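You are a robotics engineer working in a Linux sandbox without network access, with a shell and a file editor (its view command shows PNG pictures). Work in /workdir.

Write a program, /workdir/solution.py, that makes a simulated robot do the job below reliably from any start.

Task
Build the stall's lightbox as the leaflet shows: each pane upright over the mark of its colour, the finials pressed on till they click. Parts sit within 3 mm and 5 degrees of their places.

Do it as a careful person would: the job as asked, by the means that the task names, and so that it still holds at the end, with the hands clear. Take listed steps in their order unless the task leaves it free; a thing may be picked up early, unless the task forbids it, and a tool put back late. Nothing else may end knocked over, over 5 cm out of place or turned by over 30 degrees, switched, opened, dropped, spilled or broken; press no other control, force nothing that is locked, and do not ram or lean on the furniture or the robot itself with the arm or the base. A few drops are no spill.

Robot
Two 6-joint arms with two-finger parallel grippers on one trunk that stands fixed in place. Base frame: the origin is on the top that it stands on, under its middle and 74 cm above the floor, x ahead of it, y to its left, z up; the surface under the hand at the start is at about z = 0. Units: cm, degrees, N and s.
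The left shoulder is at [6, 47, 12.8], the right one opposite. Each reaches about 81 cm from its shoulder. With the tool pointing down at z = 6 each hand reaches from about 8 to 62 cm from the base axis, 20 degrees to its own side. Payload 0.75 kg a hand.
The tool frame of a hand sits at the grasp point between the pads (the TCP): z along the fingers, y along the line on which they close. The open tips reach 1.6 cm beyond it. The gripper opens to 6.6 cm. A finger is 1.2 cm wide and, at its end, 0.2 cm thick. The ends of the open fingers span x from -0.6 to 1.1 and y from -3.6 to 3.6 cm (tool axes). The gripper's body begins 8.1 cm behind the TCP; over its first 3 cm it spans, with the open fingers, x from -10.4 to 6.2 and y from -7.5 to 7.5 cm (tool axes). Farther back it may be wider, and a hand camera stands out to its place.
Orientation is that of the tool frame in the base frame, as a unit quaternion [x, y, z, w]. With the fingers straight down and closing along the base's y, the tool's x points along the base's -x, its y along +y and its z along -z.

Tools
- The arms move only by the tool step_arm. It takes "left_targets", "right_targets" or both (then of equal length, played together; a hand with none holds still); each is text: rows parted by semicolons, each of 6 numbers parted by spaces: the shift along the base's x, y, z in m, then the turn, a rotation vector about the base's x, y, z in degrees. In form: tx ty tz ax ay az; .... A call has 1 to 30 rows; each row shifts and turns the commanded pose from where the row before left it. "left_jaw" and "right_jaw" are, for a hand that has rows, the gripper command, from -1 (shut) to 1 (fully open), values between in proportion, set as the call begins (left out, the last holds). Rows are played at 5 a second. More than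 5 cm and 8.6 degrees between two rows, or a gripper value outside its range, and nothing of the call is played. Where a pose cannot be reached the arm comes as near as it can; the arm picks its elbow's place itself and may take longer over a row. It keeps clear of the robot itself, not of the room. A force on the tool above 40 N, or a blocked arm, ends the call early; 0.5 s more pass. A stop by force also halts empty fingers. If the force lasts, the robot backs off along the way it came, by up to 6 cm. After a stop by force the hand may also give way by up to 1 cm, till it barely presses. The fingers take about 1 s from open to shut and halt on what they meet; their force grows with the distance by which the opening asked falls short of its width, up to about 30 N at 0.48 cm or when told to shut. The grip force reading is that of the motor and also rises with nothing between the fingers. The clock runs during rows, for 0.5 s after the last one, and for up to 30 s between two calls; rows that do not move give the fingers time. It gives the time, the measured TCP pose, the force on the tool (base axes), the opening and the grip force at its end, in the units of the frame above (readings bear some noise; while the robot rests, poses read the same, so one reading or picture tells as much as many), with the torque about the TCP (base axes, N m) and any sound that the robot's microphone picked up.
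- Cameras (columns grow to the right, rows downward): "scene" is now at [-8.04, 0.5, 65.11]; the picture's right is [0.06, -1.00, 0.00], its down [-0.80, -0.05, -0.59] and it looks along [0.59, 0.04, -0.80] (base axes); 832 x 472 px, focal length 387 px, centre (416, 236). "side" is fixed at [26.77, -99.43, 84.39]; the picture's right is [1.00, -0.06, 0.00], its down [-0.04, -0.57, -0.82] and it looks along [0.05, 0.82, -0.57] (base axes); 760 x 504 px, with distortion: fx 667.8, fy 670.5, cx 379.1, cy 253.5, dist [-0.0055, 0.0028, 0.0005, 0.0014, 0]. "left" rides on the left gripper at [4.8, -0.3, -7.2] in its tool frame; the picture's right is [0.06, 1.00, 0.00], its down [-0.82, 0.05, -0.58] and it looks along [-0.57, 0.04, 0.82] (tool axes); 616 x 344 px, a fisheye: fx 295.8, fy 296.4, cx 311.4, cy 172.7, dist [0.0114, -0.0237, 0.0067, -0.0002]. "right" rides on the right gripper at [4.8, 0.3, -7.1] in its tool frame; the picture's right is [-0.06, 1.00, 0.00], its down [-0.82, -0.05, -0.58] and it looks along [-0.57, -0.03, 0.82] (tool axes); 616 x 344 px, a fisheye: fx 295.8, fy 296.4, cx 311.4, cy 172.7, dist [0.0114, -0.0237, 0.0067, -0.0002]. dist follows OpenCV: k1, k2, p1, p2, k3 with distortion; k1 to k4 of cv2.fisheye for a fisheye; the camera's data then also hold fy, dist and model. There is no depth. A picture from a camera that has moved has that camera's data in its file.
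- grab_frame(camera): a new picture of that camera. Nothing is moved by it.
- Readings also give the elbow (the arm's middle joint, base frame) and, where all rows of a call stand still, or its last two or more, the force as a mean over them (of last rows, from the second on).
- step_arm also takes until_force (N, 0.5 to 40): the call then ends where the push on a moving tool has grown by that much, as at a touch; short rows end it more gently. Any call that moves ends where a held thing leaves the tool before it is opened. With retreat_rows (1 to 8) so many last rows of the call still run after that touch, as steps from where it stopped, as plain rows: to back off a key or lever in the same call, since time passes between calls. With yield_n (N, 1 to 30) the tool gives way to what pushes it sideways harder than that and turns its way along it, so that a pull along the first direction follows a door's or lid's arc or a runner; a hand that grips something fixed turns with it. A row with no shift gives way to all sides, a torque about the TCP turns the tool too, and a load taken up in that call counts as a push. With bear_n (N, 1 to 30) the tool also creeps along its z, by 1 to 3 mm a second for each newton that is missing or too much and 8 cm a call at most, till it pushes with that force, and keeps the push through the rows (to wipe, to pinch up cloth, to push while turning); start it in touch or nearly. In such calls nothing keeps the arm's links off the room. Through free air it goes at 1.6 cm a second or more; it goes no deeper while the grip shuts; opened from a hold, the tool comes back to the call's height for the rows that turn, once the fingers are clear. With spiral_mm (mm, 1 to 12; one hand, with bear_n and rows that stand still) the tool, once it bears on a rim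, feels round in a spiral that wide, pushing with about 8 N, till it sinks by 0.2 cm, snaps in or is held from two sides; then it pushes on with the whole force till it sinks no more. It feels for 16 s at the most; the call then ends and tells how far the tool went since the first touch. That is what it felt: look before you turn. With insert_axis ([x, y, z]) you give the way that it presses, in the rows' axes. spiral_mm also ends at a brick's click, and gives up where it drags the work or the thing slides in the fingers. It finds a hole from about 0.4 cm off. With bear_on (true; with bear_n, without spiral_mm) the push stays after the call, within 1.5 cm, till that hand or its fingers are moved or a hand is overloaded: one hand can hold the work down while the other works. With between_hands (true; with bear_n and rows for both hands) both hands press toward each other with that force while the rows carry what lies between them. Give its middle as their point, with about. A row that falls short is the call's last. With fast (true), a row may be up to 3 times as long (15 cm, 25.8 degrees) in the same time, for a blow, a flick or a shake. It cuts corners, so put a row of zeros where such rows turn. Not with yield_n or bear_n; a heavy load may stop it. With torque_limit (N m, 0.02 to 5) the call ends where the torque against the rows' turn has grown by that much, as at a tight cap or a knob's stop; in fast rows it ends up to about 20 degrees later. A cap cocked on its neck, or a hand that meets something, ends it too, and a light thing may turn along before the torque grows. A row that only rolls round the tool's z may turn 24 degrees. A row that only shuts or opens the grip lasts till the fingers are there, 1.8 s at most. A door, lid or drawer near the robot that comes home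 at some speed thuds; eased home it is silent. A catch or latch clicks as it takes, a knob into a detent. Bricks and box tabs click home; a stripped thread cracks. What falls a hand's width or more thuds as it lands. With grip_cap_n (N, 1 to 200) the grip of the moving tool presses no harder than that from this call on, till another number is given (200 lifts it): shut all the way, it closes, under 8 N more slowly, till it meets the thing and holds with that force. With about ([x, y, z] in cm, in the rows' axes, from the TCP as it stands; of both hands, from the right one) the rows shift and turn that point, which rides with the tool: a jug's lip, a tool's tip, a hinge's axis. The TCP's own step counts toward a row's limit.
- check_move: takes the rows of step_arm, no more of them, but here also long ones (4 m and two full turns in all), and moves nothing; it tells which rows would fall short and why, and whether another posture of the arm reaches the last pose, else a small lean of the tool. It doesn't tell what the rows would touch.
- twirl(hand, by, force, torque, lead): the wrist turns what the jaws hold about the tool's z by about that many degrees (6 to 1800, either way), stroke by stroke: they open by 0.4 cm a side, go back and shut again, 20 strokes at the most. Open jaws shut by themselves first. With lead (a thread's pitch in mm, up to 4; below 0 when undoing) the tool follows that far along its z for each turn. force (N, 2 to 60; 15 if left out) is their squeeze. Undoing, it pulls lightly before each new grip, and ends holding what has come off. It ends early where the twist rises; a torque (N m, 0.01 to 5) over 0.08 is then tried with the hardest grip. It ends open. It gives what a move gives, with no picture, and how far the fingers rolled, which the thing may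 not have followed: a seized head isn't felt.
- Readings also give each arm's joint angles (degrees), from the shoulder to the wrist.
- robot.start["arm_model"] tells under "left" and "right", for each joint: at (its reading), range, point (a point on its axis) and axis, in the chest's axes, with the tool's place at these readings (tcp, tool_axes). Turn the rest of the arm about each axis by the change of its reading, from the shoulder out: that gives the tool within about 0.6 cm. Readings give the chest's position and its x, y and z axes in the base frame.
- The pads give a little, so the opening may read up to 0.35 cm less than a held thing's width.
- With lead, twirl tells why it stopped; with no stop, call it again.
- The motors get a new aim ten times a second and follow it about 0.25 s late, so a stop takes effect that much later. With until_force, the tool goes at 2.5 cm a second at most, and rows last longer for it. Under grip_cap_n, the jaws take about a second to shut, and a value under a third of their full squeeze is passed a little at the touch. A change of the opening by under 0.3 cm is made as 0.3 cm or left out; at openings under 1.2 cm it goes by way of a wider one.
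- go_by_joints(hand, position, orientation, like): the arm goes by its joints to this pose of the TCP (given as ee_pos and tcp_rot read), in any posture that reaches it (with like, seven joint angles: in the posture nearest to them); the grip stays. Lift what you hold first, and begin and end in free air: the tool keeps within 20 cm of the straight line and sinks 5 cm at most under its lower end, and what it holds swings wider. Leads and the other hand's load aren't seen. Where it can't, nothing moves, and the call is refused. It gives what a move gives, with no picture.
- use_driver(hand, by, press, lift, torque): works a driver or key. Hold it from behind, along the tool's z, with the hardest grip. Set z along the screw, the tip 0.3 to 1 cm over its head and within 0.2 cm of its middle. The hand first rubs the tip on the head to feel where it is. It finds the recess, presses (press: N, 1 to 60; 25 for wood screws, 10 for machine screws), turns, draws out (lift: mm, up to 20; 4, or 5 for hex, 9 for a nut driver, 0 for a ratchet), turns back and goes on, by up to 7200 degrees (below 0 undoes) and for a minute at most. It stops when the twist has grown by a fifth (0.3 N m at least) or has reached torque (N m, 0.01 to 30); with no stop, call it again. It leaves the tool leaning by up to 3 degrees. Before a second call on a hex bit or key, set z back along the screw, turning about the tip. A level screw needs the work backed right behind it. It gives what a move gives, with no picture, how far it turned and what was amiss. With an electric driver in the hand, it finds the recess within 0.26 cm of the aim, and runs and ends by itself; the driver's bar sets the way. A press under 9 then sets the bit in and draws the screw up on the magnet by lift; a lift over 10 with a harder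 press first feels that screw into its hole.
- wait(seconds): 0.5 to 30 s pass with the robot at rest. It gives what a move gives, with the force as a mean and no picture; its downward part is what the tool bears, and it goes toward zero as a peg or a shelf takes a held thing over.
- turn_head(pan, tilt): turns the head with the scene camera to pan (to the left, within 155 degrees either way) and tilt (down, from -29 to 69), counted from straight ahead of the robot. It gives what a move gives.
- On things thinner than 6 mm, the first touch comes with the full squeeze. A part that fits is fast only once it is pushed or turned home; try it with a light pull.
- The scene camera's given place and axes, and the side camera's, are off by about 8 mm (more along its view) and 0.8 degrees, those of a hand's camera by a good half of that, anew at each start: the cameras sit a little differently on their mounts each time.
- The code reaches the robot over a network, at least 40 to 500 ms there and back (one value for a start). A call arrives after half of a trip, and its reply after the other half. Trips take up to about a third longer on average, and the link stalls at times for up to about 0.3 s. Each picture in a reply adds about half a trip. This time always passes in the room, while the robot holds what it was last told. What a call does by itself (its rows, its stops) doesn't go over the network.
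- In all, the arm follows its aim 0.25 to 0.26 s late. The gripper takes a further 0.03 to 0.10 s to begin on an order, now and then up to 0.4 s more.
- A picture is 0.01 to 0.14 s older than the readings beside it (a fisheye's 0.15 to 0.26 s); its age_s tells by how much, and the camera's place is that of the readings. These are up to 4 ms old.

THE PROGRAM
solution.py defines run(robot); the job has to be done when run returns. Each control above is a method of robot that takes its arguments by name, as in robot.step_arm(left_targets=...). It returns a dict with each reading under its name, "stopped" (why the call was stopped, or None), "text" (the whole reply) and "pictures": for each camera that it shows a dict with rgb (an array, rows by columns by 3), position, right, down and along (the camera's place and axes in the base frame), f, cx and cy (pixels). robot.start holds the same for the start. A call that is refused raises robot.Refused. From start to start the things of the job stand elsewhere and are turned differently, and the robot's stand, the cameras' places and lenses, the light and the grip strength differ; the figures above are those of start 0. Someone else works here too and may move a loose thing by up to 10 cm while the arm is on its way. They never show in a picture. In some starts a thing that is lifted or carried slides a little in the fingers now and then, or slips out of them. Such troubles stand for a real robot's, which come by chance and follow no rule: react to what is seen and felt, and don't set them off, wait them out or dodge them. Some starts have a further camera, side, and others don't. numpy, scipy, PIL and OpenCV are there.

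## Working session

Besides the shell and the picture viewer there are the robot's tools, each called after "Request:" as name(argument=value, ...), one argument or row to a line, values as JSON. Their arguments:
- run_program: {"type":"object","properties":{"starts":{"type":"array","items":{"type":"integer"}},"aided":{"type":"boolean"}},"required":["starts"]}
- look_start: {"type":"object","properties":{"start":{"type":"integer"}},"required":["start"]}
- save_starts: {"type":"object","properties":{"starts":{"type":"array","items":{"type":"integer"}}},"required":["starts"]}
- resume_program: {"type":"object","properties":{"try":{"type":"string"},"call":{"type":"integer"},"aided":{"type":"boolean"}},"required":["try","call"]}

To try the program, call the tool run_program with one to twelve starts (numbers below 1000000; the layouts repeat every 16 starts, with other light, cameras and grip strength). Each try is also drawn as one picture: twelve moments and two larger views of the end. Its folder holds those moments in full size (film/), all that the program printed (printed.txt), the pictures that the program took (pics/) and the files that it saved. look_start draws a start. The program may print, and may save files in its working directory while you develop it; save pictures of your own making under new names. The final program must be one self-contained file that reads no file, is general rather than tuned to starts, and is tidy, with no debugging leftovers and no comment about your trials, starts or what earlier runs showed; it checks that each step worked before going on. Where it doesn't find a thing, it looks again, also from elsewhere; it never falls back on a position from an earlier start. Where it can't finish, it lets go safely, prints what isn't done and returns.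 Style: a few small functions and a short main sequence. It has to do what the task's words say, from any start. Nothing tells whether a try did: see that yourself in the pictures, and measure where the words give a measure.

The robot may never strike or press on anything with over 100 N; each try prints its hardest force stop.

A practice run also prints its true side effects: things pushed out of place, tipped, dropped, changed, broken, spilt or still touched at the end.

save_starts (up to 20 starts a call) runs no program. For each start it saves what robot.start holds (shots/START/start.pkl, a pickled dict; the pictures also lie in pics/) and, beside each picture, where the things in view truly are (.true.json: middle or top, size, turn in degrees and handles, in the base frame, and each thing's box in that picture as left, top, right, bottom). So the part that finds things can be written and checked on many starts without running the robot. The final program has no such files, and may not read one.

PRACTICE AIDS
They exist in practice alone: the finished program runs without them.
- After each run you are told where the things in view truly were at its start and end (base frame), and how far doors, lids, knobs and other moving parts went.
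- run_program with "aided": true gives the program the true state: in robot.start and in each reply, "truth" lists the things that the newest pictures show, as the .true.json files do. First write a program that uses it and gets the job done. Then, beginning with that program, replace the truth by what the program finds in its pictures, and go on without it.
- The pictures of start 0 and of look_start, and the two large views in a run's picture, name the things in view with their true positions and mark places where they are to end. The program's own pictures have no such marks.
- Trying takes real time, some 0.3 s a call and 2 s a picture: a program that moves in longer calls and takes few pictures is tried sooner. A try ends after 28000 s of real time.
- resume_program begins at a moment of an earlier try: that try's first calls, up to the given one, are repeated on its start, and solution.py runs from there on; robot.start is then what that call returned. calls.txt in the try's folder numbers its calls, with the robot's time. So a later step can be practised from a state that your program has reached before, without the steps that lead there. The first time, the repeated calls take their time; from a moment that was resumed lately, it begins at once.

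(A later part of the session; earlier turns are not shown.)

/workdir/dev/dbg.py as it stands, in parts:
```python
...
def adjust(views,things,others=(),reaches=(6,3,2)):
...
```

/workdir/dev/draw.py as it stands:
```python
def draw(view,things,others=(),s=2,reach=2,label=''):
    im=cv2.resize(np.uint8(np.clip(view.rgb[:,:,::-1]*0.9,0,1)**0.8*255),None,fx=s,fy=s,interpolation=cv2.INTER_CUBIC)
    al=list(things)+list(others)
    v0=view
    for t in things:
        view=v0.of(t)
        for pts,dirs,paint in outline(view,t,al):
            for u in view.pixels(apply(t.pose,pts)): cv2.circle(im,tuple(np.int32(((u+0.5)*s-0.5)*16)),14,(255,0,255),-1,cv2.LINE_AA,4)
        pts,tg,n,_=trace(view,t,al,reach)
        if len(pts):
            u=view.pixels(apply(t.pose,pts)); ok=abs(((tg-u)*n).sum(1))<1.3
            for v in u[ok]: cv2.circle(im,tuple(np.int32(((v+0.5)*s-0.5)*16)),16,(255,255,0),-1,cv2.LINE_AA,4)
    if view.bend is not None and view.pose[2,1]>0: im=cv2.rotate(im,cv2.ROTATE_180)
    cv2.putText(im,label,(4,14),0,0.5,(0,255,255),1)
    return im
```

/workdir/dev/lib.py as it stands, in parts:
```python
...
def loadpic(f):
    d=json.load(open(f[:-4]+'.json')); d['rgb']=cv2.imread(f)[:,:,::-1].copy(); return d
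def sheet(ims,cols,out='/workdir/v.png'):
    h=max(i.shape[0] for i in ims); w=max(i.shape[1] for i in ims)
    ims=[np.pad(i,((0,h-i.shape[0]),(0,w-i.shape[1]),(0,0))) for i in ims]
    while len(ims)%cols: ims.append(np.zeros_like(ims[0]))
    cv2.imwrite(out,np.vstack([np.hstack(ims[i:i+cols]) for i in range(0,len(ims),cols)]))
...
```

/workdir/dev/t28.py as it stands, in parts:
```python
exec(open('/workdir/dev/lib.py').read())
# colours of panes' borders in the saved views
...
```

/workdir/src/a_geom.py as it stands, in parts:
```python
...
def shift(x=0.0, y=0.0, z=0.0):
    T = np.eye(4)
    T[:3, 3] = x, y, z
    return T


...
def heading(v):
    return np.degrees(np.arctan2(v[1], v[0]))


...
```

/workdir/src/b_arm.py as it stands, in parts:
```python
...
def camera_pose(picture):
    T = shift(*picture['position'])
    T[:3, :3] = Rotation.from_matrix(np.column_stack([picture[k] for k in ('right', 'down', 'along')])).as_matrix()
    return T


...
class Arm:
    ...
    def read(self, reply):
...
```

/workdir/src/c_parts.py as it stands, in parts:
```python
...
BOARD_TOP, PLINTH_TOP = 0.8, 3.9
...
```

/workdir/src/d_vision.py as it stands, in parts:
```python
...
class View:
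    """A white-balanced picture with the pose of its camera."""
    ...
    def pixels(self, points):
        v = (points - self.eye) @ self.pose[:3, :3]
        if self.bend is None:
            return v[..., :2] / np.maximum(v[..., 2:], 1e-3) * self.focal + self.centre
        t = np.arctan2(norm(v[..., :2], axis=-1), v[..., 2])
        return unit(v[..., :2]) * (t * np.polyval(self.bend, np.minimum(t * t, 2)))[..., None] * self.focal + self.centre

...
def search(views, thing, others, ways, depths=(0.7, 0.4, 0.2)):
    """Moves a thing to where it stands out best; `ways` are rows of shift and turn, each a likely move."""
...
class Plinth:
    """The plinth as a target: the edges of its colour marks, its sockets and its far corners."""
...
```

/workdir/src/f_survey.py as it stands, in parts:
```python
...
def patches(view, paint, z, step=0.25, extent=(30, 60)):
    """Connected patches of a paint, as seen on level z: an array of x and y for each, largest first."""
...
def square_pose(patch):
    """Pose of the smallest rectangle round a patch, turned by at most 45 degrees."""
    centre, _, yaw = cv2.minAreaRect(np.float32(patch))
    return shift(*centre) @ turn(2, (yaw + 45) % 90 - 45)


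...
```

View /workdir/v.png

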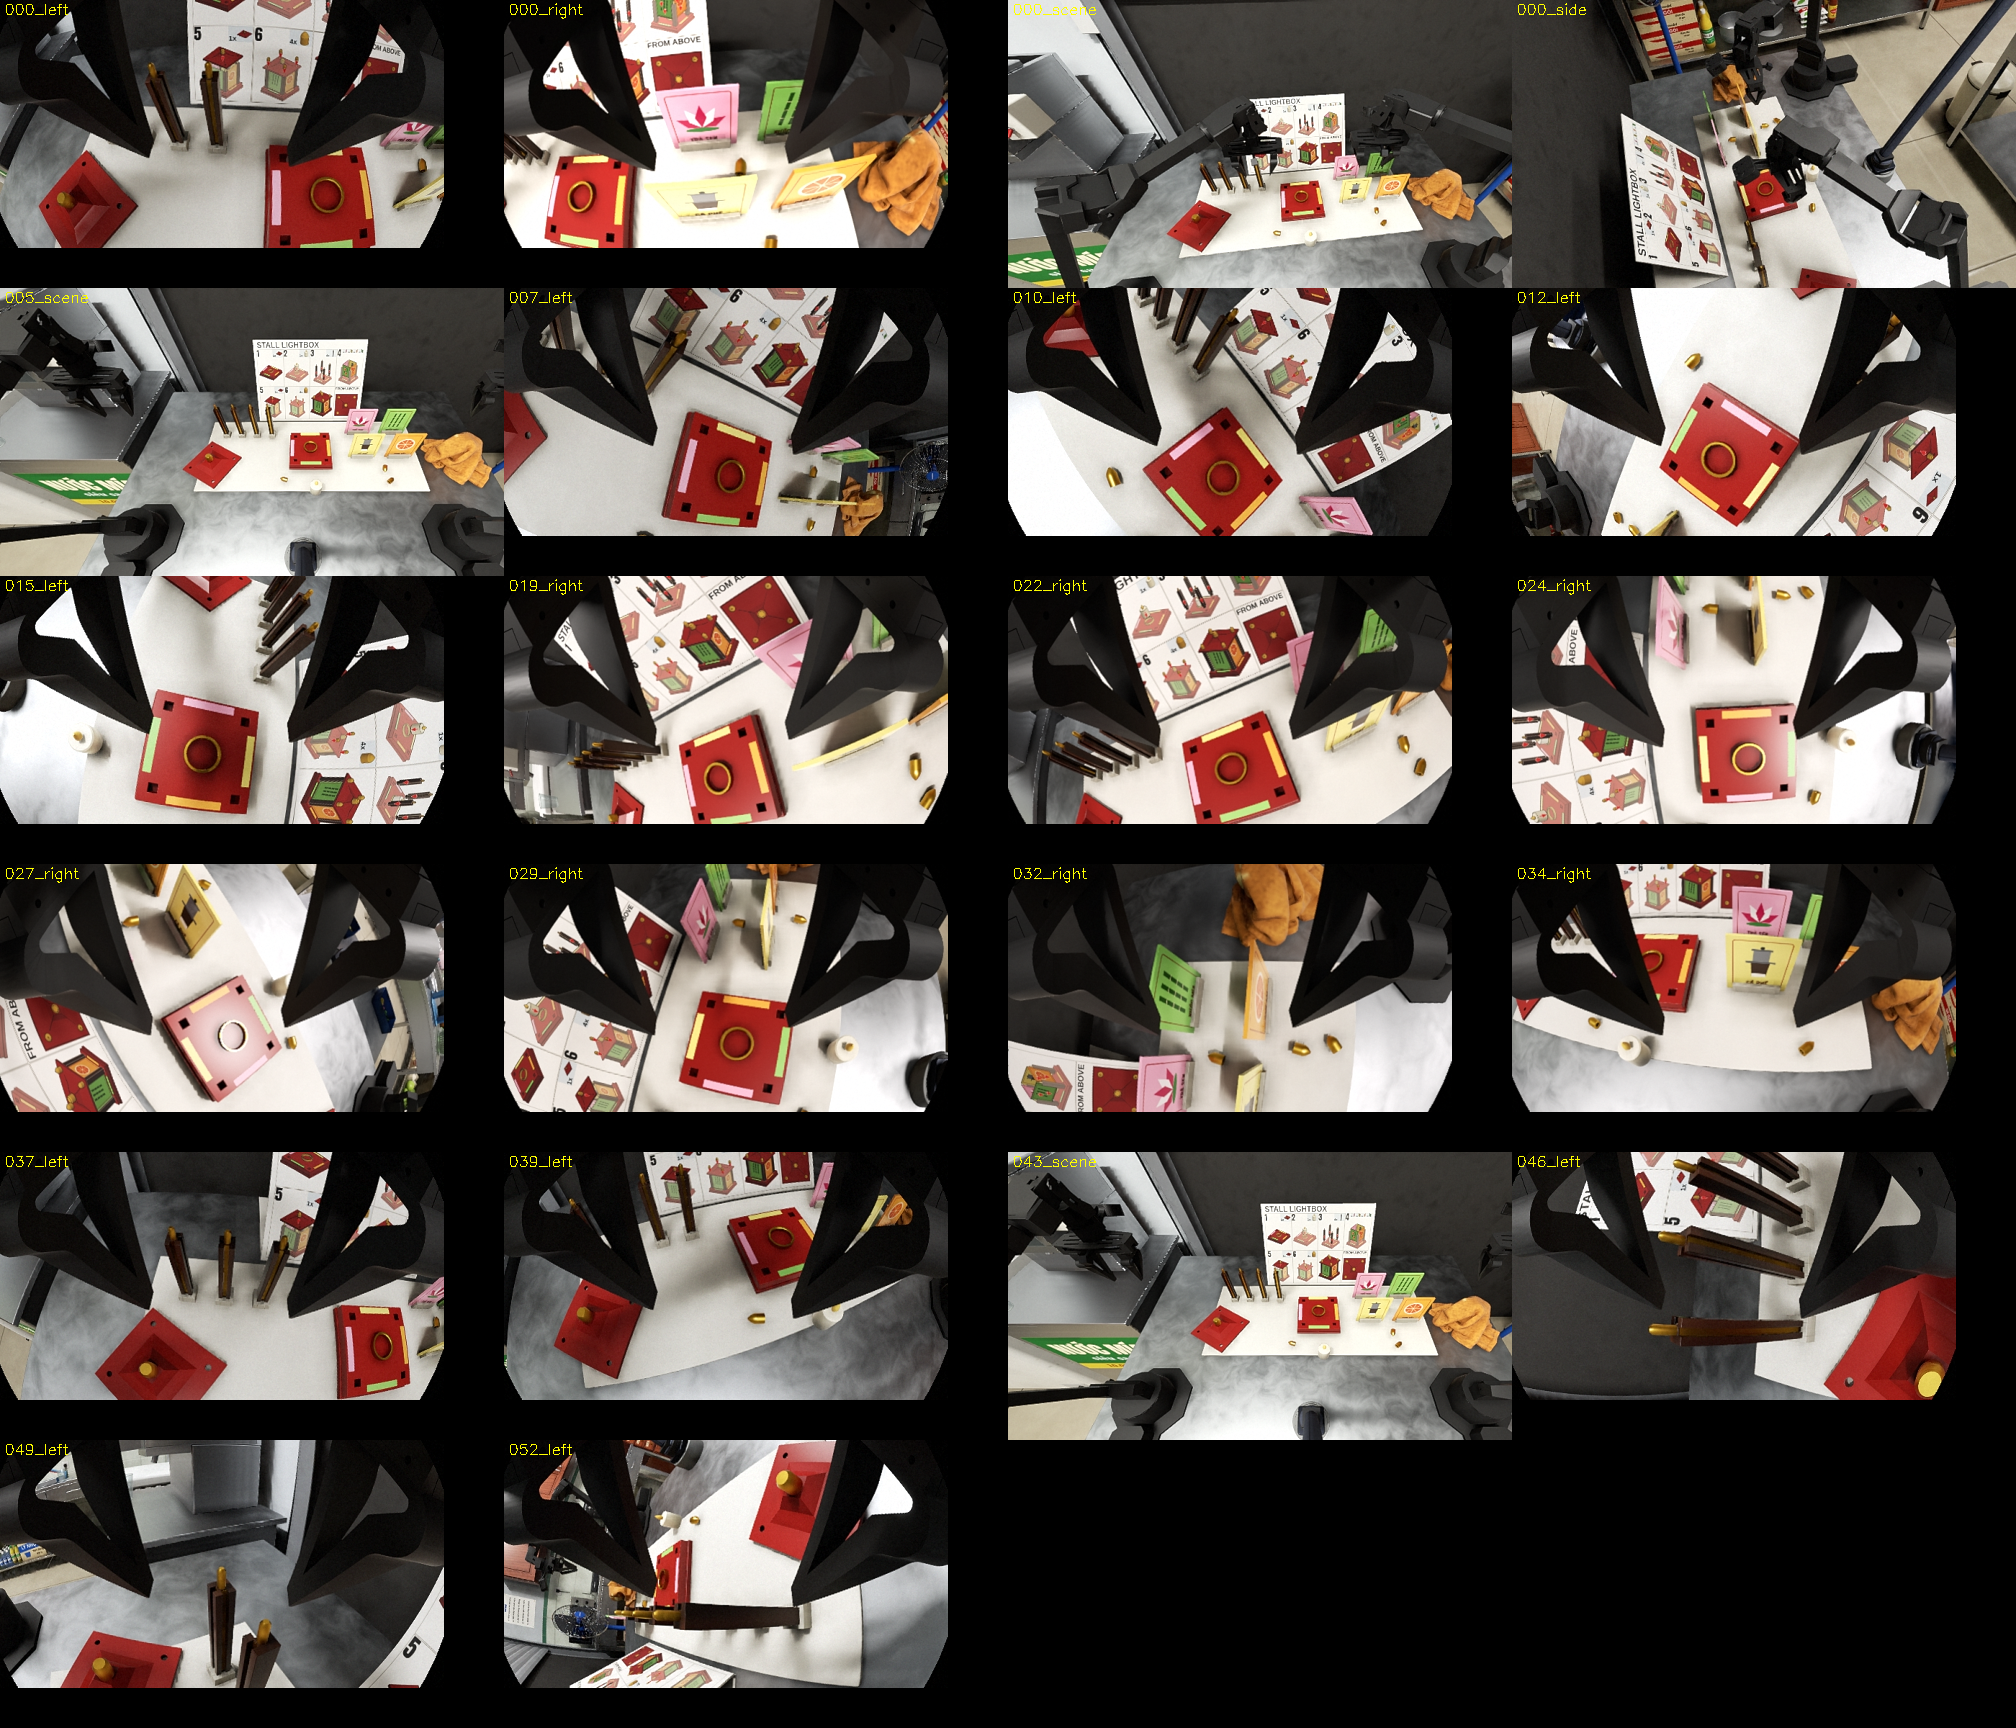

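Request:
run_program(
  starts=[19,20,21,22,23,24,25,26,28,29,30,31],
  aided=true,
)

```text
start 19: the program ran to its end; ended at 89 s after 39 calls; force stops 0; side effects: none; picture: runs/028_start19/film.png
truly, at the start (base frame, cm): green lightbox pane middle [46.5, -30.5, 7.1], turned -90.0 degrees; orange lightbox pane middle [35.0, -30.5, 7.1], turned -90.0 degrees; yellow lightbox pane middle [35.0, -17.0, 7.1], turned -90.0 degrees; pink lightbox pane middle [46.5, -17.0, 7.1], turned -90.0 degrees; grooved post middle [45.3, 35.0, 9.0], turned 180.0 degrees; grooved post middle [45.3, 29.0, 9.0], turned 90.0 degrees; grooved post middle [45.3, 23.0, 9.0], turned 180.0 degrees; grooved post middle [45.3, 17.0, 9.0], turned 90.0 degrees; battery candle middle [18.8, 21.1, 3.4], turned 165.0 degrees; lightbox roof middle [30.8, 31.0, 3.5], turned -90.0 degrees; brass finial middle [26.4, 6.4, 1.6], turned -106.0 degrees; brass finial middle [26.4, -0.3, 1.6], turned -149.0 degrees; brass finial middle [29.6, -33.4, 1.6], turned -76.0 degrees; brass finial middle [25.2, -26.3, 1.6], turned -170.0 degrees; lightbox plinth middle [36.8, 2.0, 2.8], turned -90.0 degrees; lightbox board middle [36.8, 2.0, 1.5], turned -90.0 degrees
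truly, at the end (base frame, cm): green lightbox pane middle [46.5, -30.5, 7.1], turned -90.0 degrees; orange lightbox pane middle [35.0, -30.5, 7.1], turned -90.0 degrees; yellow lightbox pane middle [35.0, -17.0, 7.1], turned -90.0 degrees; pink lightbox pane middle [46.5, -17.0, 7.1], turned -90.0 degrees; grooved post middle [45.3, 35.0, 9.0], turned 180.0 degrees; grooved post middle [45.3, 29.0, 9.0], turned 90.0 degrees; grooved post middle [45.3, 23.0, 9.0], turned 180.0 degrees; grooved post middle [45.3, 17.0, 9.0], turned 90.0 degrees; battery candle middle [18.8, 21.1, 3.4], turned 165.0 degrees; lightbox roof middle [30.8, 31.0, 3.5], turned -90.0 degrees; brass finial middle [26.4, 6.4, 1.6], turned -106.0 degrees; brass finial middle [26.4, -0.3, 1.6], turned -149.0 degrees; brass finial middle [29.6, -33.4, 1.6], turned -76.0 degrees; brass finial middle [25.2, -26.3, 1.6], turned -170.0 degrees; orange t-shirt middle [33.7, -50.8, 3.2], its own corners (two of the hem, then the upper outer ends) [[33.3, -42.9, 0.1], [34.1, -50.1, 0.1], [23.9, -55.7, 0.1], [41.4, -45.3, 0.1]], the middle of its top edge [31.4, -59.2, 0.5], 20% lying open; lightbox plinth middle [36.8, 2.0, 2.8], turned -90.0 degrees
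start z [np.float64(26.2), np.float64(22.7)]
left 4 [0.16 0.14 0.06 0.21 0.36 0.11]
right 8 [0.07 0.03 0.05 0.2  0.24 0.19]

start 20: the program ran to its end; ended at 75 s after 38 calls; force stops 0; side effects: none; picture: runs/028_start20/film.png
truly, at the start (base frame, cm): green lightbox pane middle [46.5, -20.5, 7.1], turned -90.0 degrees; orange lightbox pane middle [35.0, -20.5, 7.1], turned -90.0 degrees; yellow lightbox pane middle [35.0, -7.0, 7.1], turned -90.0 degrees; pink lightbox pane middle [46.5, -7.0, 7.1], turned -90.0 degrees; grooved post middle [45.3, 45.0, 9.0], turned -180.0 degrees; grooved post middle [45.3, 39.0, 9.0], turned 90.0 degrees; grooved post middle [45.3, 33.0, 9.0], turned -180.0 degrees; grooved post middle [45.3, 27.0, 9.0], turned 90.0 degrees; battery candle middle [18.5, 10.6, 3.4], turned -64.0 degrees; lightbox roof middle [30.7, 38.8, 3.5], turned 91.0 degrees; brass finial middle [22.9, -0.8, 1.6], turned -179.0 degrees; brass finial middle [18.4, 19.8, 0.8], turned 42.0 degrees; brass finial middle [20.8, -14.7, 1.6], turned 175.0 degrees; brass finial middle [32.1, -24.4, 1.6], turned 172.0 degrees; lightbox plinth middle [36.8, 12.0, 2.8], turned -90.0 degrees; lightbox board middle [36.8, 12.0, 1.5], turned -90.0 degrees
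truly, at the end (base frame, cm): green lightbox pane middle [46.5, -20.5, 7.1], turned -90.0 degrees; orange lightbox pane middle [35.0, -20.5, 7.1], turned -90.0 degrees; yellow lightbox pane middle [35.0, -7.0, 7.1], turned -90.0 degrees; pink lightbox pane middle [46.5, -7.0, 7.1], turned -90.0 degrees; grooved post middle [45.3, 45.0, 9.0], turned -180.0 degrees; grooved post middle [45.3, 39.0, 9.0], turned 90.0 degrees; grooved post middle [45.3, 33.0, 9.0], turned -180.0 degrees; grooved post middle [45.3, 27.0, 9.0], turned 90.0 degrees; battery candle middle [18.5, 10.6, 3.4], turned -64.0 degrees; lightbox roof middle [30.7, 38.8, 3.5], turned 91.0 degrees; brass finial middle [22.9, -0.8, 1.6], turned -179.0 degrees; brass finial middle [18.4, 19.8, 0.8], turned 42.0 degrees; brass finial middle [20.8, -14.7, 1.6], turned 175.0 degrees; brass finial middle [32.1, -24.4, 1.6], turned 172.0 degrees; orange t-shirt middle [33.7, -40.8, 3.2], its own corners (two of the hem, then the upper outer ends) [[33.3, -32.9, 0.1], [34.1, -40.1, 0.1], [23.9, -45.7, 0.1], [41.4, -35.3, 0.1]], the middle of its top edge [31.4, -49.2, 0.5], 20% lying open; lightbox plinth middle [36.8, 12.0, 2.8], turned -90.0 degrees
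start z [np.float64(30.1), np.float64(22.6)]
left 4 [0.14 0.14 0.1  0.28 0.22 0.14]
right 8 [0.07 0.07 0.07 0.2  0.16 0.08]

start 21: the program crashed; ended at 9 s after 4 calls; force stops 0; side effects: none; picture: runs/028_start21/film.png
truly, at the start (base frame, cm): green lightbox pane middle [46.5, -25.5, 7.1], turned -90.0 degrees; orange lightbox pane middle [35.0, -25.5, 7.1], turned -90.0 degrees; yellow lightbox pane middle [35.0, -12.0, 7.1], turned -90.0 degrees; pink lightbox pane middle [46.5, -12.0, 7.1], turned -90.0 degrees; grooved post middle [45.3, 40.0, 9.0], turned -180.0 degrees; grooved post middle [45.3, 34.0, 9.0], turned 90.0 degrees; grooved post middle [45.3, 28.0, 9.0], turned -180.0 degrees; grooved post middle [45.3, 22.0, 9.0], turned 90.0 degrees; battery candle middle [23.7, 1.0, 4.2], turned -124.0 degrees; lightbox roof middle [31.7, 33.0, 3.5], turned 32.0 degrees; brass finial middle [31.2, -6.7, 1.6], turned -105.0 degrees; brass finial middle [18.1, 0.6, 0.8], turned -13.0 degrees; brass finial middle [30.3, -23.8, 1.6], turned -52.0 degrees; brass finial middle [25.3, -20.6, 1.6], turned -149.0 degrees; lightbox plinth middle [36.8, 7.0, 2.8], turned -90.0 degrees; lightbox board middle [36.8, 7.0, 1.5], turned -90.0 degrees
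truly, at the end (base frame, cm): green lightbox pane middle [46.5, -25.5, 7.1], turned -90.0 degrees; orange lightbox pane middle [35.0, -25.5, 7.1], turned -90.0 degrees; yellow lightbox pane middle [35.0, -12.0, 7.1], turned -90.0 degrees; pink lightbox pane middle [46.5, -12.0, 7.1], turned -90.0 degrees; grooved post middle [45.3, 40.0, 9.0], turned -180.0 degrees; grooved post middle [45.3, 34.0, 9.0], turned 90.0 degrees; grooved post middle [45.3, 28.0, 9.0], turned -180.0 degrees; grooved post middle [45.3, 22.0, 9.0], turned 90.0 degrees; battery candle middle [23.7, 1.0, 4.2], turned -124.0 degrees; lightbox roof middle [31.7, 33.0, 3.5], turned 32.0 degrees; brass finial middle [31.2, -6.7, 1.6], turned -105.0 degrees; brass finial middle [18.1, 0.6, 0.8], turned -13.0 degrees; brass finial middle [30.3, -23.8, 1.6], turned -52.0 degrees; brass finial middle [25.3, -20.6, 1.6], turned -149.0 degrees; orange t-shirt middle [33.7, -45.8, 3.2], its own corners (two of the hem, then the upper outer ends) [[33.3, -37.9, 0.1], [34.1, -45.1, 0.1], [23.9, -50.7, 0.1], [41.4, -40.3, 0.1]], the middle of its top edge [31.4, -54.2, 0.5], 20% lying open
start z [np.float64(22.7), np.float64(22.6)]
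Traceback (most recent call last):
  File "solution.py", line 1470, in run
    find_plinth(bench)
    ~~~~~~~~~~~^^^^^^^
  File "solution.py", line 873, in find_plinth
    raise Trouble('the plinth is not in view')
<run_path>.Trouble: the plinth is not in view

start 22: the program ran to its end; ended at 81 s after 39 calls; force stops 0; side effects: none; picture: runs/028_start22/film.png
truly, at the start (base frame, cm): green lightbox pane middle [46.5, -25.5, 7.1], turned -90.0 degrees; orange lightbox pane middle [35.0, -25.5, 7.1], turned -90.0 degrees; yellow lightbox pane middle [35.0, -12.0, 7.1], turned -90.0 degrees; pink lightbox pane middle [46.5, -12.0, 7.1], turned -90.0 degrees; grooved post middle [45.3, 40.0, 9.0], turned 180.0 degrees; grooved post middle [45.3, 34.0, 9.0], turned 90.0 degrees; grooved post middle [45.3, 28.0, 9.0], turned 180.0 degrees; grooved post middle [45.3, 22.0, 9.0], turned 90.0 degrees; battery candle middle [23.1, 18.4, 4.2], turned -180.0 degrees; lightbox roof middle [30.8, 36.0, 3.5], turned -90.0 degrees; brass finial middle [18.9, -2.2, 0.8], turned 100.0 degrees; brass finial middle [26.0, 12.5, 1.6], turned -131.0 degrees; brass finial middle [31.2, -31.1, 1.6], turned 62.0 degrees; brass finial middle [21.7, -20.1, 1.6], turned 61.0 degrees; lightbox plinth middle [36.8, 7.0, 2.8], turned -90.0 degrees; lightbox board middle [36.8, 7.0, 1.5], turned -90.0 degrees
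truly, at the end (base frame, cm): green lightbox pane middle [46.5, -25.5, 7.1], turned -90.0 degrees; orange lightbox pane middle [35.0, -25.5, 7.1], turned -90.0 degrees; yellow lightbox pane middle [35.0, -12.0, 7.1], turned -90.0 degrees; pink lightbox pane middle [46.5, -12.0, 7.1], turned -90.0 degrees; grooved post middle [45.3, 40.0, 9.0], turned 180.0 degrees; grooved post middle [45.3, 34.0, 9.0], turned 90.0 degrees; grooved post middle [45.3, 28.0, 9.0], turned 180.0 degrees; grooved post middle [45.3, 22.0, 9.0], turned 90.0 degrees; battery candle middle [23.1, 18.4, 4.2], turned -180.0 degrees; lightbox roof middle [30.8, 36.0, 3.5], turned -90.0 degrees; brass finial middle [18.9, -2.2, 0.8], turned 100.0 degrees; brass finial middle [26.0, 12.5, 1.6], turned -131.0 degrees; brass finial middle [31.2, -31.1, 1.6], turned 62.0 degrees; brass finial middle [21.7, -20.1, 1.6], turned 61.0 degrees; orange t-shirt middle [33.7, -45.8, 3.2], its own corners (two of the hem, then the upper outer ends) [[33.3, -37.9, 0.1], [34.1, -45.1, 0.1], [23.9, -50.7, 0.1], [41.4, -40.3, 0.1]], the middle of its top edge [31.4, -54.2, 0.5], 20% lying open; lightbox plinth middle [36.8, 7.0, 2.8], turned -90.0 degrees
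start z [np.float64(22.7), np.float64(22.7)]
left 4 [0.06 0.2  0.12 0.43 0.13 0.06]
right 8 [0.05 0.09 0.05 0.22 0.15 0.15]

start 23: the program ran to its end; ended at 81 s after 40 calls; force stops 0; side effects: none; picture: runs/028_start23/film.png
truly, at the start (base frame, cm): green lightbox pane middle [46.5, -25.5, 7.1], turned -90.0 degrees; orange lightbox pane middle [35.0, -25.5, 7.1], turned -90.0 degrees; yellow lightbox pane middle [35.0, -12.0, 7.1], turned -90.0 degrees; pink lightbox pane middle [46.5, -12.0, 7.1], turned -90.0 degrees; grooved post middle [45.3, 40.0, 9.0], turned -180.0 degrees; grooved post middle [45.3, 34.0, 9.0], turned 90.0 degrees; grooved post middle [45.3, 28.0, 9.0], turned -180.0 degrees; grooved post middle [45.3, 22.0, 9.0], turned 90.0 degrees; battery candle middle [23.9, 5.0, 4.2], turned 152.0 degrees; lightbox roof middle [32.0, 41.8, 3.5], turned -132.0 degrees; brass finial middle [23.8, -0.5, 1.6], turned 135.0 degrees; brass finial middle [22.1, -6.5, 1.6], turned 12.0 degrees; brass finial middle [29.2, -18.6, 1.6], turned -26.0 degrees; brass finial middle [30.6, -27.4, 1.6], turned 116.0 degrees; lightbox plinth middle [36.8, 7.0, 2.8], turned -90.0 degrees; lightbox board middle [36.8, 7.0, 1.5], turned -90.0 degrees
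truly, at the end (base frame, cm): green lightbox pane middle [46.5, -25.5, 7.1], turned -90.0 degrees; orange lightbox pane middle [35.0, -25.5, 7.1], turned -90.0 degrees; yellow lightbox pane middle [35.0, -12.0, 7.1], turned -90.0 degrees; pink lightbox pane middle [46.5, -12.0, 7.1], turned -90.0 degrees; grooved post middle [45.3, 40.0, 9.0], turned -180.0 degrees; grooved post middle [45.3, 34.0, 9.0], turned 90.0 degrees; grooved post middle [45.3, 28.0, 9.0], turned -180.0 degrees; grooved post middle [45.3, 22.0, 9.0], turned 90.0 degrees; battery candle middle [23.9, 5.0, 4.2], turned 152.0 degrees; lightbox roof middle [32.0, 41.8, 3.5], turned -132.0 degrees; brass finial middle [23.8, -0.5, 1.6], turned 135.0 degrees; brass finial middle [22.1, -6.5, 1.6], turned 12.0 degrees; brass finial middle [29.2, -18.6, 1.6], turned -26.0 degrees; brass finial middle [30.6, -27.4, 1.6], turned 116.0 degrees; orange t-shirt middle [33.7, -45.8, 3.2], its own corners (two of the hem, then the upper outer ends) [[33.3, -37.9, 0.1], [34.1, -45.1, 0.1], [23.9, -50.7, 0.1], [41.4, -40.3, 0.1]], the middle of its top edge [31.4, -54.2, 0.5], 20% lying open; lightbox leaflet middle [64.0, 10.0, 13.3], turned -90.0 degrees
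start z [np.float64(25.1), np.float64(28.4)]
left 4 [0.26 0.11 0.11 0.14 0.24 0.19]
right 8 [0.07 0.03 0.05 0.27 0.06 0.15]

start 24: the program ran to its end; ended at 89 s after 38 calls; force stops 0; side effects: none; picture: runs/028_start24/film.png
truly, at the start (base frame, cm): green lightbox pane middle [46.5, -30.5, 7.1], turned -90.0 degrees; orange lightbox pane middle [35.0, -30.5, 7.1], turned -90.0 degrees; yellow lightbox pane middle [35.0, -17.0, 7.1], turned -90.0 degrees; pink lightbox pane middle [46.5, -17.0, 7.1], turned -90.0 degrees; grooved post middle [45.3, 35.0, 9.0], turned 180.0 degrees; grooved post middle [45.3, 29.0, 9.0], turned 90.0 degrees; grooved post middle [45.3, 23.0, 9.0], turned 180.0 degrees; grooved post middle [45.3, 17.0, 9.0], turned 90.0 degrees; battery candle middle [15.7, 11.6, 1.9], turned -88.0 degrees; lightbox roof middle [32.3, 32.8, 3.5], turned -99.0 degrees; brass finial middle [26.5, -20.2, 1.6], turned 96.0 degrees; brass finial middle [19.0, 2.4, 0.8], turned 9.0 degrees; brass finial middle [17.0, -21.5, 0.8], turned -5.0 degrees; brass finial middle [26.9, -35.2, 1.6], turned 46.0 degrees; lightbox plinth middle [36.8, 2.0, 2.8], turned -90.0 degrees; lightbox board middle [36.8, 2.0, 1.5], turned -90.0 degrees
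truly, at the end (base frame, cm): green lightbox pane middle [46.5, -30.5, 7.1], turned -90.0 degrees; orange lightbox pane middle [35.0, -30.5, 7.1], turned -90.0 degrees; yellow lightbox pane middle [35.0, -17.0, 7.1], turned -90.0 degrees; pink lightbox pane middle [46.5, -17.0, 7.1], turned -90.0 degrees; grooved post middle [45.3, 35.0, 9.0], turned 180.0 degrees; grooved post middle [45.3, 29.0, 9.0], turned 90.0 degrees; grooved post middle [45.3, 23.0, 9.0], turned 180.0 degrees; grooved post middle [45.3, 17.0, 9.0], turned 90.0 degrees; battery candle middle [15.7, 11.6, 1.9], turned -88.0 degrees; lightbox roof middle [32.3, 32.8, 3.5], turned -99.0 degrees; brass finial middle [26.5, -20.2, 1.6], turned 96.0 degrees; brass finial middle [19.0, 2.4, 0.8], turned 9.0 degrees; brass finial middle [17.0, -21.5, 0.8], turned -5.0 degrees; brass finial middle [26.9, -35.2, 1.6], turned 46.0 degrees; orange t-shirt middle [33.7, -50.8, 3.2], its own corners (two of the hem, then the upper outer ends) [[33.3, -42.9, 0.1], [34.1, -50.1, 0.1], [23.9, -55.7, 0.1], [41.4, -45.3, 0.1]], the middle of its top edge [31.4, -59.2, 0.5], 20% lying open; lightbox plinth middle [36.8, 2.0, 2.8], turned -90.0 degrees
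start z [np.float64(22.6), np.float64(22.8)]
left 4 [0.1  0.13 0.07 0.15 0.1  0.09]
right 8 [0.03 0.13 0.07 0.28 0.35 0.06]

start 25: the program ran to its end; ended at 75 s after 38 calls; force stops 0; side effects: none; picture: runs/028_start25/film.png
truly, at the start (base frame, cm): green lightbox pane middle [46.5, -35.5, 7.1], turned -90.0 degrees; orange lightbox pane middle [35.0, -35.5, 7.1], turned -90.0 degrees; yellow lightbox pane middle [35.0, -22.0, 7.1], turned -90.0 degrees; pink lightbox pane middle [46.5, -22.0, 7.1], turned -90.0 degrees; grooved post middle [45.3, 30.0, 9.0], turned -180.0 degrees; grooved post middle [45.3, 24.0, 9.0], turned 90.0 degrees; grooved post middle [45.3, 18.0, 9.0], turned -180.0 degrees; grooved post middle [45.3, 12.0, 9.0], turned 90.0 degrees; battery candle middle [18.9, -5.2, 3.7], turned -60.0 degrees; lightbox roof middle [32.7, 34.4, 3.5], turned -116.0 degrees; brass finial middle [28.5, -14.7, 1.6], turned -139.0 degrees; brass finial middle [19.2, -23.4, 0.8], turned -123.0 degrees; brass finial middle [29.8, -33.1, 1.6], turned -13.0 degrees; brass finial middle [22.9, -28.9, 1.6], turned 164.0 degrees; lightbox plinth middle [36.8, -3.0, 2.8], turned -90.0 degrees; lightbox board middle [36.8, -3.0, 1.5], turned -90.0 degrees
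truly, at the end (base frame, cm): green lightbox pane middle [46.5, -35.5, 7.1], turned -90.0 degrees; orange lightbox pane middle [35.0, -35.5, 7.1], turned -90.0 degrees; yellow lightbox pane middle [35.0, -22.0, 7.1], turned -90.0 degrees; pink lightbox pane middle [46.5, -22.0, 7.1], turned -90.0 degrees; grooved post middle [45.3, 30.0, 9.0], turned -180.0 degrees; grooved post middle [45.3, 24.0, 9.0], turned 90.0 degrees; grooved post middle [45.3, 18.0, 9.0], turned -180.0 degrees; grooved post middle [45.3, 12.0, 9.0], turned 90.0 degrees; battery candle middle [18.9, -5.2, 3.7], turned -60.0 degrees; lightbox roof middle [32.7, 34.4, 3.5], turned -116.0 degrees; brass finial middle [28.5, -14.7, 1.6], turned -139.0 degrees; brass finial middle [19.2, -23.4, 0.8], turned -123.0 degrees; brass finial middle [29.8, -33.1, 1.6], turned -13.0 degrees; brass finial middle [22.9, -28.9, 1.6], turned 164.0 degrees; orange t-shirt middle [33.7, -55.8, 3.2], its own corners (two of the hem, then the upper outer ends) [[33.3, -47.9, 0.1], [34.1, -55.1, 0.1], [23.9, -60.7, 0.1], [41.4, -50.3, 0.1]], the middle of its top edge [31.4, -64.2, 0.5], 20% lying open; lightbox plinth middle [36.8, -3.0, 2.8], turned -90.0 degrees
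start z [np.float64(22.6), np.float64(30.8)]
left 4 [0.05 0.08 0.09 0.27 0.12 0.19]
right 8 [0.07 0.12 0.07 0.25 0.33 0.21]

start 26: the program ran to its end; ended at 75 s after 38 calls; force stops 0; side effects: none; picture: runs/028_start26/film.png
truly, at the start (base frame, cm): green lightbox pane middle [46.5, -30.5, 7.1], turned -90.0 degrees; orange lightbox pane middle [35.0, -30.5, 7.1], turned -90.0 degrees; yellow lightbox pane middle [35.0, -17.0, 7.1], turned -90.0 degrees; pink lightbox pane middle [46.5, -17.0, 7.1], turned -90.0 degrees; grooved post middle [45.3, 35.0, 9.0], turned -180.0 degrees; grooved post middle [45.3, 29.0, 9.0], turned 90.0 degrees; grooved post middle [45.3, 23.0, 9.0], turned -180.0 degrees; grooved post middle [45.3, 17.0, 9.0], turned 90.0 degrees; battery candle middle [18.4, -0.9, 3.7], turned 77.0 degrees; lightbox roof middle [30.8, 36.5, 3.5], turned -118.0 degrees; brass finial middle [26.5, -1.5, 1.6], turned 149.0 degrees; brass finial middle [26.6, 3.4, 1.6], turned 26.0 degrees; brass finial middle [26.5, -36.2, 1.6], turned 149.0 degrees; brass finial middle [16.3, -24.7, 0.8], turned -101.0 degrees; lightbox plinth middle [36.8, 2.0, 2.8], turned -90.0 degrees; lightbox board middle [36.8, 2.0, 1.5], turned -90.0 degrees
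truly, at the end (base frame, cm): green lightbox pane middle [46.5, -30.5, 7.1], turned -90.0 degrees; orange lightbox pane middle [35.0, -30.5, 7.1], turned -90.0 degrees; yellow lightbox pane middle [35.0, -17.0, 7.1], turned -90.0 degrees; pink lightbox pane middle [46.5, -17.0, 7.1], turned -90.0 degrees; grooved post middle [45.3, 35.0, 9.0], turned -180.0 degrees; grooved post middle [45.3, 29.0, 9.0], turned 90.0 degrees; grooved post middle [45.3, 23.0, 9.0], turned -180.0 degrees; grooved post middle [45.3, 17.0, 9.0], turned 90.0 degrees; battery candle middle [18.4, -0.9, 3.7], turned 77.0 degrees; lightbox roof middle [30.8, 36.5, 3.5], turned -118.0 degrees; brass finial middle [26.5, -1.5, 1.6], turned 149.0 degrees; brass finial middle [26.6, 3.4, 1.6], turned 26.0 degrees; brass finial middle [26.5, -36.2, 1.6], turned 149.0 degrees; brass finial middle [16.3, -24.7, 0.8], turned -101.0 degrees; orange t-shirt middle [33.7, -50.8, 3.2], its own corners (two of the hem, then the upper outer ends) [[33.3, -42.9, 0.1], [34.1, -50.1, 0.1], [23.9, -55.7, 0.1], [41.4, -45.3, 0.1]], the middle of its top edge [31.4, -59.2, 0.5], 20% lying open; lightbox plinth middle [36.8, 2.0, 2.8], turned -90.0 degrees
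start z [np.float64(22.7), np.float64(22.7)]
left 4 [0.07 0.05 0.05 0.16 0.25 0.11]
right 8 [0.05 0.06 0.07 0.1  0.24 0.16]

start 28: the program ran to its end; ended at 75 s after 39 calls; force stops 0; side effects: none; picture: runs/028_start28/film.png
truly, at the start (base frame, cm): green lightbox pane middle [46.5, -35.5, 7.1], turned -90.0 degrees; orange lightbox pane middle [35.0, -35.5, 7.1], turned -90.0 degrees; yellow lightbox pane middle [35.0, -22.0, 7.1], turned -90.0 degrees; pink lightbox pane middle [46.5, -22.0, 7.1], turned -90.0 degrees; grooved post middle [45.3, 30.0, 9.0], turned 180.0 degrees; grooved post middle [45.3, 24.0, 9.0], turned 90.0 degrees; grooved post middle [45.3, 18.0, 9.0], turned 180.0 degrees; grooved post middle [45.3, 12.0, 9.0], turned 90.0 degrees; battery candle middle [18.3, 14.4, 3.7], turned -96.0 degrees; lightbox roof middle [30.8, 26.0, 3.5], turned -90.0 degrees; brass finial middle [15.2, -14.2, 0.8], turned 154.0 degrees; brass finial middle [25.6, -7.2, 1.6], turned -52.0 degrees; brass finial middle [19.6, -28.9, 0.8], turned 40.0 degrees; brass finial middle [31.8, -30.2, 1.6], turned 64.0 degrees; lightbox plinth middle [36.8, -3.0, 2.8], turned -90.0 degrees; lightbox board middle [36.8, -3.0, 1.5], turned -90.0 degrees
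truly, at the end (base frame, cm): green lightbox pane middle [46.5, -35.5, 7.1], turned -90.0 degrees; orange lightbox pane middle [35.0, -35.5, 7.1], turned -90.0 degrees; yellow lightbox pane middle [35.0, -22.0, 7.1], turned -90.0 degrees; pink lightbox pane middle [46.5, -22.0, 7.1], turned -90.0 degrees; grooved post middle [45.3, 30.0, 9.0], turned 180.0 degrees; grooved post middle [45.3, 24.0, 9.0], turned 90.0 degrees; grooved post middle [45.3, 18.0, 9.0], turned 180.0 degrees; grooved post middle [45.3, 12.0, 9.0], turned 90.0 degrees; battery candle middle [18.3, 14.4, 3.7], turned -96.0 degrees; lightbox roof middle [30.8, 26.0, 3.5], turned -90.0 degrees; brass finial middle [15.2, -14.2, 0.8], turned 154.0 degrees; brass finial middle [25.6, -7.2, 1.6], turned -52.0 degrees; brass finial middle [19.6, -28.9, 0.8], turned 40.0 degrees; brass finial middle [31.8, -30.2, 1.6], turned 64.0 degrees; orange t-shirt middle [33.7, -55.8, 3.2], its own corners (two of the hem, then the upper outer ends) [[33.3, -47.9, 0.1], [34.1, -55.1, 0.1], [23.9, -60.7, 0.1], [41.4, -50.3, 0.1]], the middle of its top edge [31.4, -64.2, 0.5], 20% lying open; lightbox plinth middle [36.8, -3.0, 2.8], turned -90.0 degrees
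start z [np.float64(22.6), np.float64(22.8)]
left 4 [0.14 0.07 0.15 0.21 0.26 0.06]
right 8 [0.32 0.1  0.05 0.21 0.4  0.03]

start 29: the program ran to its end; ended at 87 s after 38 calls; force stops 0; side effects: none; picture: runs/028_start29/film.png
truly, at the start (base frame, cm): green lightbox pane middle [46.5, -35.5, 7.1], turned -90.0 degrees; orange lightbox pane middle [35.0, -35.5, 7.1], turned -90.0 degrees; yellow lightbox pane middle [35.0, -22.0, 7.1], turned -90.0 degrees; pink lightbox pane middle [46.5, -22.0, 7.1], turned -90.0 degrees; grooved post middle [45.3, 30.0, 9.0], turned 180.0 degrees; grooved post middle [45.3, 24.0, 9.0], turned 90.0 degrees; grooved post middle [45.3, 18.0, 9.0], turned 180.0 degrees; grooved post middle [45.3, 12.0, 9.0], turned 90.0 degrees; battery candle middle [21.5, -7.0, 4.2], turned 79.0 degrees; lightbox roof middle [32.7, 35.8, 3.5], turned 59.0 degrees; brass finial middle [21.7, -12.7, 1.6], turned -18.0 degrees; brass finial middle [14.1, -25.3, 0.8], turned -143.0 degrees; brass finial middle [28.1, -39.6, 1.6], turned -2.0 degrees; brass finial middle [19.3, -28.5, 0.8], turned 32.0 degrees; lightbox plinth middle [36.8, -3.0, 2.8], turned -90.0 degrees; lightbox board middle [36.8, -3.0, 1.5], turned -90.0 degrees
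truly, at the end (base frame, cm): green lightbox pane middle [46.5, -35.5, 7.1], turned -90.0 degrees; orange lightbox pane middle [35.0, -35.5, 7.1], turned -90.0 degrees; yellow lightbox pane middle [35.0, -22.0, 7.1], turned -90.0 degrees; pink lightbox pane middle [46.5, -22.0, 7.1], turned -90.0 degrees; grooved post middle [45.3, 30.0, 9.0], turned 180.0 degrees; grooved post middle [45.3, 24.0, 9.0], turned 90.0 degrees; grooved post middle [45.3, 18.0, 9.0], turned 180.0 degrees; grooved post middle [45.3, 12.0, 9.0], turned 90.0 degrees; battery candle middle [21.5, -7.0, 4.2], turned 79.0 degrees; lightbox roof middle [32.7, 35.8, 3.5], turned 59.0 degrees; brass finial middle [21.7, -12.7, 1.6], turned -18.0 degrees; brass finial middle [14.1, -25.3, 0.8], turned -143.0 degrees; brass finial middle [28.1, -39.6, 1.6], turned -2.0 degrees; brass finial middle [19.3, -28.5, 0.8], turned 32.0 degrees; orange t-shirt middle [33.7, -55.8, 3.2], its own corners (two of the hem, then the upper outer ends) [[33.3, -47.9, 0.1], [34.1, -55.1, 0.1], [23.9, -60.7, 0.1], [41.4, -50.3, 0.1]], the middle of its top edge [31.4, -64.2, 0.5], 20% lying open; lightbox plinth middle [36.8, -3.0, 2.8], turned -90.0 degrees
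start z [np.float64(24.8), np.float64(26.7)]
left 4 [0.17 0.13 0.07 0.21 0.3  0.11]
right 8 [0.12 0.06 0.06 0.12 0.26 0.09]

start 30: the program crashed; ended at 9 s after 4 calls; force stops 0; side effects: none; picture: runs/028_start30/film.png
truly, at the start (base frame, cm): green lightbox pane middle [46.5, -35.5, 7.1], turned -90.0 degrees; orange lightbox pane middle [35.0, -35.5, 7.1], turned -90.0 degrees; yellow lightbox pane middle [35.0, -22.0, 7.1], turned -90.0 degrees; pink lightbox pane middle [46.5, -22.0, 7.1], turned -90.0 degrees; grooved post middle [45.3, 30.0, 9.0], turned 180.0 degrees; grooved post middle [45.3, 24.0, 9.0], turned 90.0 degrees; grooved post middle [45.3, 18.0, 9.0], turned 180.0 degrees; grooved post middle [45.3, 12.0, 9.0], turned 90.0 degrees; battery candle middle [21.5, 10.3, 4.2], turned -28.0 degrees; lightbox roof middle [32.4, 33.7, 3.5], turned 4.0 degrees; brass finial middle [19.4, 5.1, 0.8], turned 17.0 degrees; brass finial middle [22.9, -23.1, 1.6], turned -172.0 degrees; brass finial middle [18.2, -27.5, 0.8], turned 159.0 degrees; brass finial middle [30.3, -30.6, 1.6], turned -91.0 degrees; lightbox plinth middle [36.8, -3.0, 2.8], turned -90.0 degrees; lightbox board middle [36.8, -3.0, 1.5], turned -90.0 degrees
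truly, at the end (base frame, cm): green lightbox pane middle [46.5, -35.5, 7.1], turned -90.0 degrees; orange lightbox pane middle [35.0, -35.5, 7.1], turned -90.0 degrees; yellow lightbox pane middle [35.0, -22.0, 7.1], turned -90.0 degrees; pink lightbox pane middle [46.5, -22.0, 7.1], turned -90.0 degrees; grooved post middle [45.3, 30.0, 9.0], turned 180.0 degrees; grooved post middle [45.3, 24.0, 9.0], turned 90.0 degrees; grooved post middle [45.3, 18.0, 9.0], turned 180.0 degrees; grooved post middle [45.3, 12.0, 9.0], turned 90.0 degrees; battery candle middle [21.5, 10.3, 4.2], turned -28.0 degrees; lightbox roof middle [32.4, 33.7, 3.5], turned 4.0 degrees; brass finial middle [19.4, 5.1, 0.8], turned 17.0 degrees; brass finial middle [22.9, -23.1, 1.6], turned -172.0 degrees; brass finial middle [18.2, -27.5, 0.8], turned 159.0 degrees; brass finial middle [30.3, -30.6, 1.6], turned -91.0 degrees; orange t-shirt middle [33.7, -55.8, 3.2], its own corners (two of the hem, then the upper outer ends) [[33.3, -47.9, 0.1], [34.1, -55.1, 0.1], [23.9, -60.7, 0.1], [41.4, -50.3, 0.1]], the middle of its top edge [31.4, -64.2, 0.5], 20% lying open
start z [np.float64(22.7), np.float64(29.1)]
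Traceback (most recent call last):
  File "solution.py", line 1470, in run
    find_plinth(bench)
    ~~~~~~~~~~~^^^^^^^
  File "solution.py", line 873, in find_plinth
    raise Trouble('the plinth is not in view')
<run_path>.Trouble: the plinth is not in view

start 31: the program ran to its end; ended at 84 s after 38 calls; force stops 0; side effects: none; picture: runs/028_start31/film.png
truly, at the start (base frame, cm): green lightbox pane middle [46.5, -35.5, 7.1], turned -90.0 degrees; orange lightbox pane middle [35.0, -35.5, 7.1], turned -90.0 degrees; yellow lightbox pane middle [35.0, -22.0, 7.1], turned -90.0 degrees; pink lightbox pane middle [46.5, -22.0, 7.1], turned -90.0 degrees; grooved post middle [45.3, 30.0, 9.0], turned 180.0 degrees; grooved post middle [45.3, 24.0, 9.0], turned 90.0 degrees; grooved post middle [45.3, 18.0, 9.0], turned 180.0 degrees; grooved post middle [45.3, 12.0, 9.0], turned 90.0 degrees; battery candle middle [15.2, -19.0, 3.4], turned -29.0 degrees; lightbox roof middle [32.7, 32.2, 3.5], turned -28.0 degrees; brass finial middle [17.3, 10.0, 0.8], turned 107.0 degrees; brass finial middle [19.5, 2.7, 0.8], turned 18.0 degrees; brass finial middle [29.4, -32.6, 1.6], turned 85.0 degrees; brass finial middle [19.1, -26.3, 0.8], turned 159.0 degrees; lightbox plinth middle [36.8, -3.0, 2.8], turned -90.0 degrees; lightbox board middle [36.8, -3.0, 1.5], turned -90.0 degrees
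truly, at the end (base frame, cm): green lightbox pane middle [46.5, -35.5, 7.1], turned -90.0 degrees; orange lightbox pane middle [35.0, -35.5, 7.1], turned -90.0 degrees; yellow lightbox pane middle [35.0, -22.0, 7.1], turned -90.0 degrees; pink lightbox pane middle [46.5, -22.0, 7.1], turned -90.0 degrees; grooved post middle [45.3, 30.0, 9.0], turned 180.0 degrees; grooved post middle [45.3, 24.0, 9.0], turned 90.0 degrees; grooved post middle [45.3, 18.0, 9.0], turned 180.0 degrees; grooved post middle [45.3, 12.0, 9.0], turned 90.0 degrees; battery candle middle [15.2, -19.0, 3.4], turned -29.0 degrees; lightbox roof middle [32.7, 32.2, 3.5], turned -28.0 degrees; brass finial middle [17.3, 10.0, 0.8], turned 107.0 degrees; brass finial middle [19.5, 2.7, 0.8], turned 18.0 degrees; brass finial middle [29.4, -32.6, 1.6], turned 85.0 degrees; brass finial middle [19.1, -26.3, 0.8], turned 159.0 degrees; orange t-shirt middle [33.7, -55.8, 3.2], its own corners (two of the hem, then the upper outer ends) [[33.3, -47.9, 0.1], [34.1, -55.1, 0.1], [23.9, -60.7, 0.1], [41.4, -50.3, 0.1]], the middle of its top edge [31.4, -64.2, 0.5], 20% lying open; lightbox plinth middle [36.8, -3.0, 2.8], turned -90.0 degrees
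start z [np.float64(22.6), np.float64(22.8)]
left 4 [0.09 0.15 0.11 0.27 0.36 0.08]
right 8 [0.1  0.12 0.09 0.28 0.14 0.06]
```

```bash
cd /workdir; cat > /tmp/t.py <<'EOF'
exec(open('/workdir/dev/lib.py').read())
ims=[]
for f in sorted(glob.glob('/workdir/runs/02[78]_*/pics/005_scene.png')):
    pic=loadpic(f); view=View(pic,shift(-35)@camera_pose(pic),np.full(6,1e-4)); out=[]
    for patch in patches(view,'red',PLINTH_TOP)[:3]:
        p=Plinth(); p.pose,p.spread=square_pose(patch),np.r_[2,2,0.01,0.01,0.01,5]; p0=p.pose
        c=search([view],p,[],np.diag([1.2,1.2,0,0,0,2]),(0.5,0.3,0.25)); adjust([view],[p],reaches=(3,2))
        out.append('%d %s y%.0f>%s y%.0f c%.2f fit%.2f/%d'%(len(patch),p0[:2,3],heading(p0[:,0]),p.pose[:2,3],heading(p.pose[:,0]),c,p.fit,p.support))
        if ('t21' in f or 't30' in f) and abs(p0[1,3])<14 and p0[0,3]<8:
            u=np.int32(view.pixels(np.array([p0[:3,3]+3.9*Z]))[0]*4); ims.append(draw(view,[p],s=4)[u[1]-200:u[1]+200,u[0]-250:u[0]+250])
    print(f[14:25],' | '.join(out[:2]))
sheet(ims,2)
EOF
python3 /tmp/t.py
```

```text
027_start1/ 2907 [-2.12  2.25] y0>[-1.15  2.27] y0 c0.39 fit0.74/51 | 2873 [-7.35 39.78] y4>[-8.16 38.9 ] y2 c0.08 fit0.25/20
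027_start2/ 3334 [-2.66 30.82] y-30>[-3.14 32.67] y-29 c0.04 fit0.18/13 | 3226 [ 3.25 -4.  ] y0>[ 4.06 -3.96] y-0 c0.50 fit0.73/48
028_start19 3126 [1.12 2.  ] y0>[1.97 2.03] y-0 c0.55 fit0.75/47 | 2944 [-5.12 29.38] y0>[-4.12 28.14] y1 c0.10 fit0.15/11
028_start20 3326 [-5.47 37.6 ] y2>[-5.53 37.59] y1 c0.04 fit0.19/16 | 3257 [ 1.38 11.88] y0>[ 2.21 12.11] y0 c0.47 fit0.80/59
028_start21 3541 [2.88 7.25] y0>[3.74 7.56] y0 c0.32 fit0.38/32 | 3229 [-3.08 32.75] y33>[-2.93 32.92] y32 c0.12 fit0.19/17
028_start22 3253 [0.5  6.37] y0>[1.34 6.48] y0 c0.52 fit0.79/64 | 3191 [-6.25 33.88] y0>[-4.97 34.98] y0 c0.12 fit0.17/15
028_start23 3385 [-4.41 42.37] y-42>[-4.21 42.5 ] y-42 c0.14 fit0.30/23 | 3242 [0.88 8.62] y0>[1.85 8.75] y-0 c0.49 fit0.71/47
028_start24 3388 [1.12 1.5 ] y0>[1.86 1.55] y-0 c0.57 fit0.74/67 | 3308 [-4.33 31.18] y-9>[-5.8  30.53] y-8 c0.04 fit0.17/17
028_start25 3321 [ 1.   -3.25] y0>[ 2.   -3.33] y0 c0.63 fit0.87/60 | 3282 [-3.79 32.64] y-26>[-4.41 34.42] y-25 c0.04 fit0.18/14
028_start26 3076 [-7.09 34.06] y-28>[-8.11 33.94] y-28 c0.08 fit0.24/21 | 2911 [-0.87  1.87] y0>[0.12 1.88] y-0 c0.37 fit0.70/54
028_start28 3232 [ 0.88 -2.25] y0>[ 1.71 -2.35] y0 c0.56 fit0.82/73 | 3013 [-5.88 25.62] y0>[-4.55 24.28] y0 c0.10 fit0.17/17
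028_start29 3393 [-3.5  34.95] y-32>[-5.37 34.22] y-31 c0.06 fit0.18/14 | 3235 [ 1.25 -2.75] y0>[ 2.25 -2.86] y0 c0.50 fit0.68/47
028_start30 3465 [ 2.5 -2. ] y0>[ 3.05 -2.02] y0 c0.36 fit0.37/28 | 3453 [-2.7  34.74] y4>[-2.48 34.69] y3 c0.07 fit0.16/13
028_start31 3376 [-3.86 31.78] y-28>[-5.76 30.99] y-28 c0.07 fit0.19/17 | 3225 [ 0.88 -2.62] y0>[ 1.74 -2.68] y-0 c0.50 fit0.79/59
```

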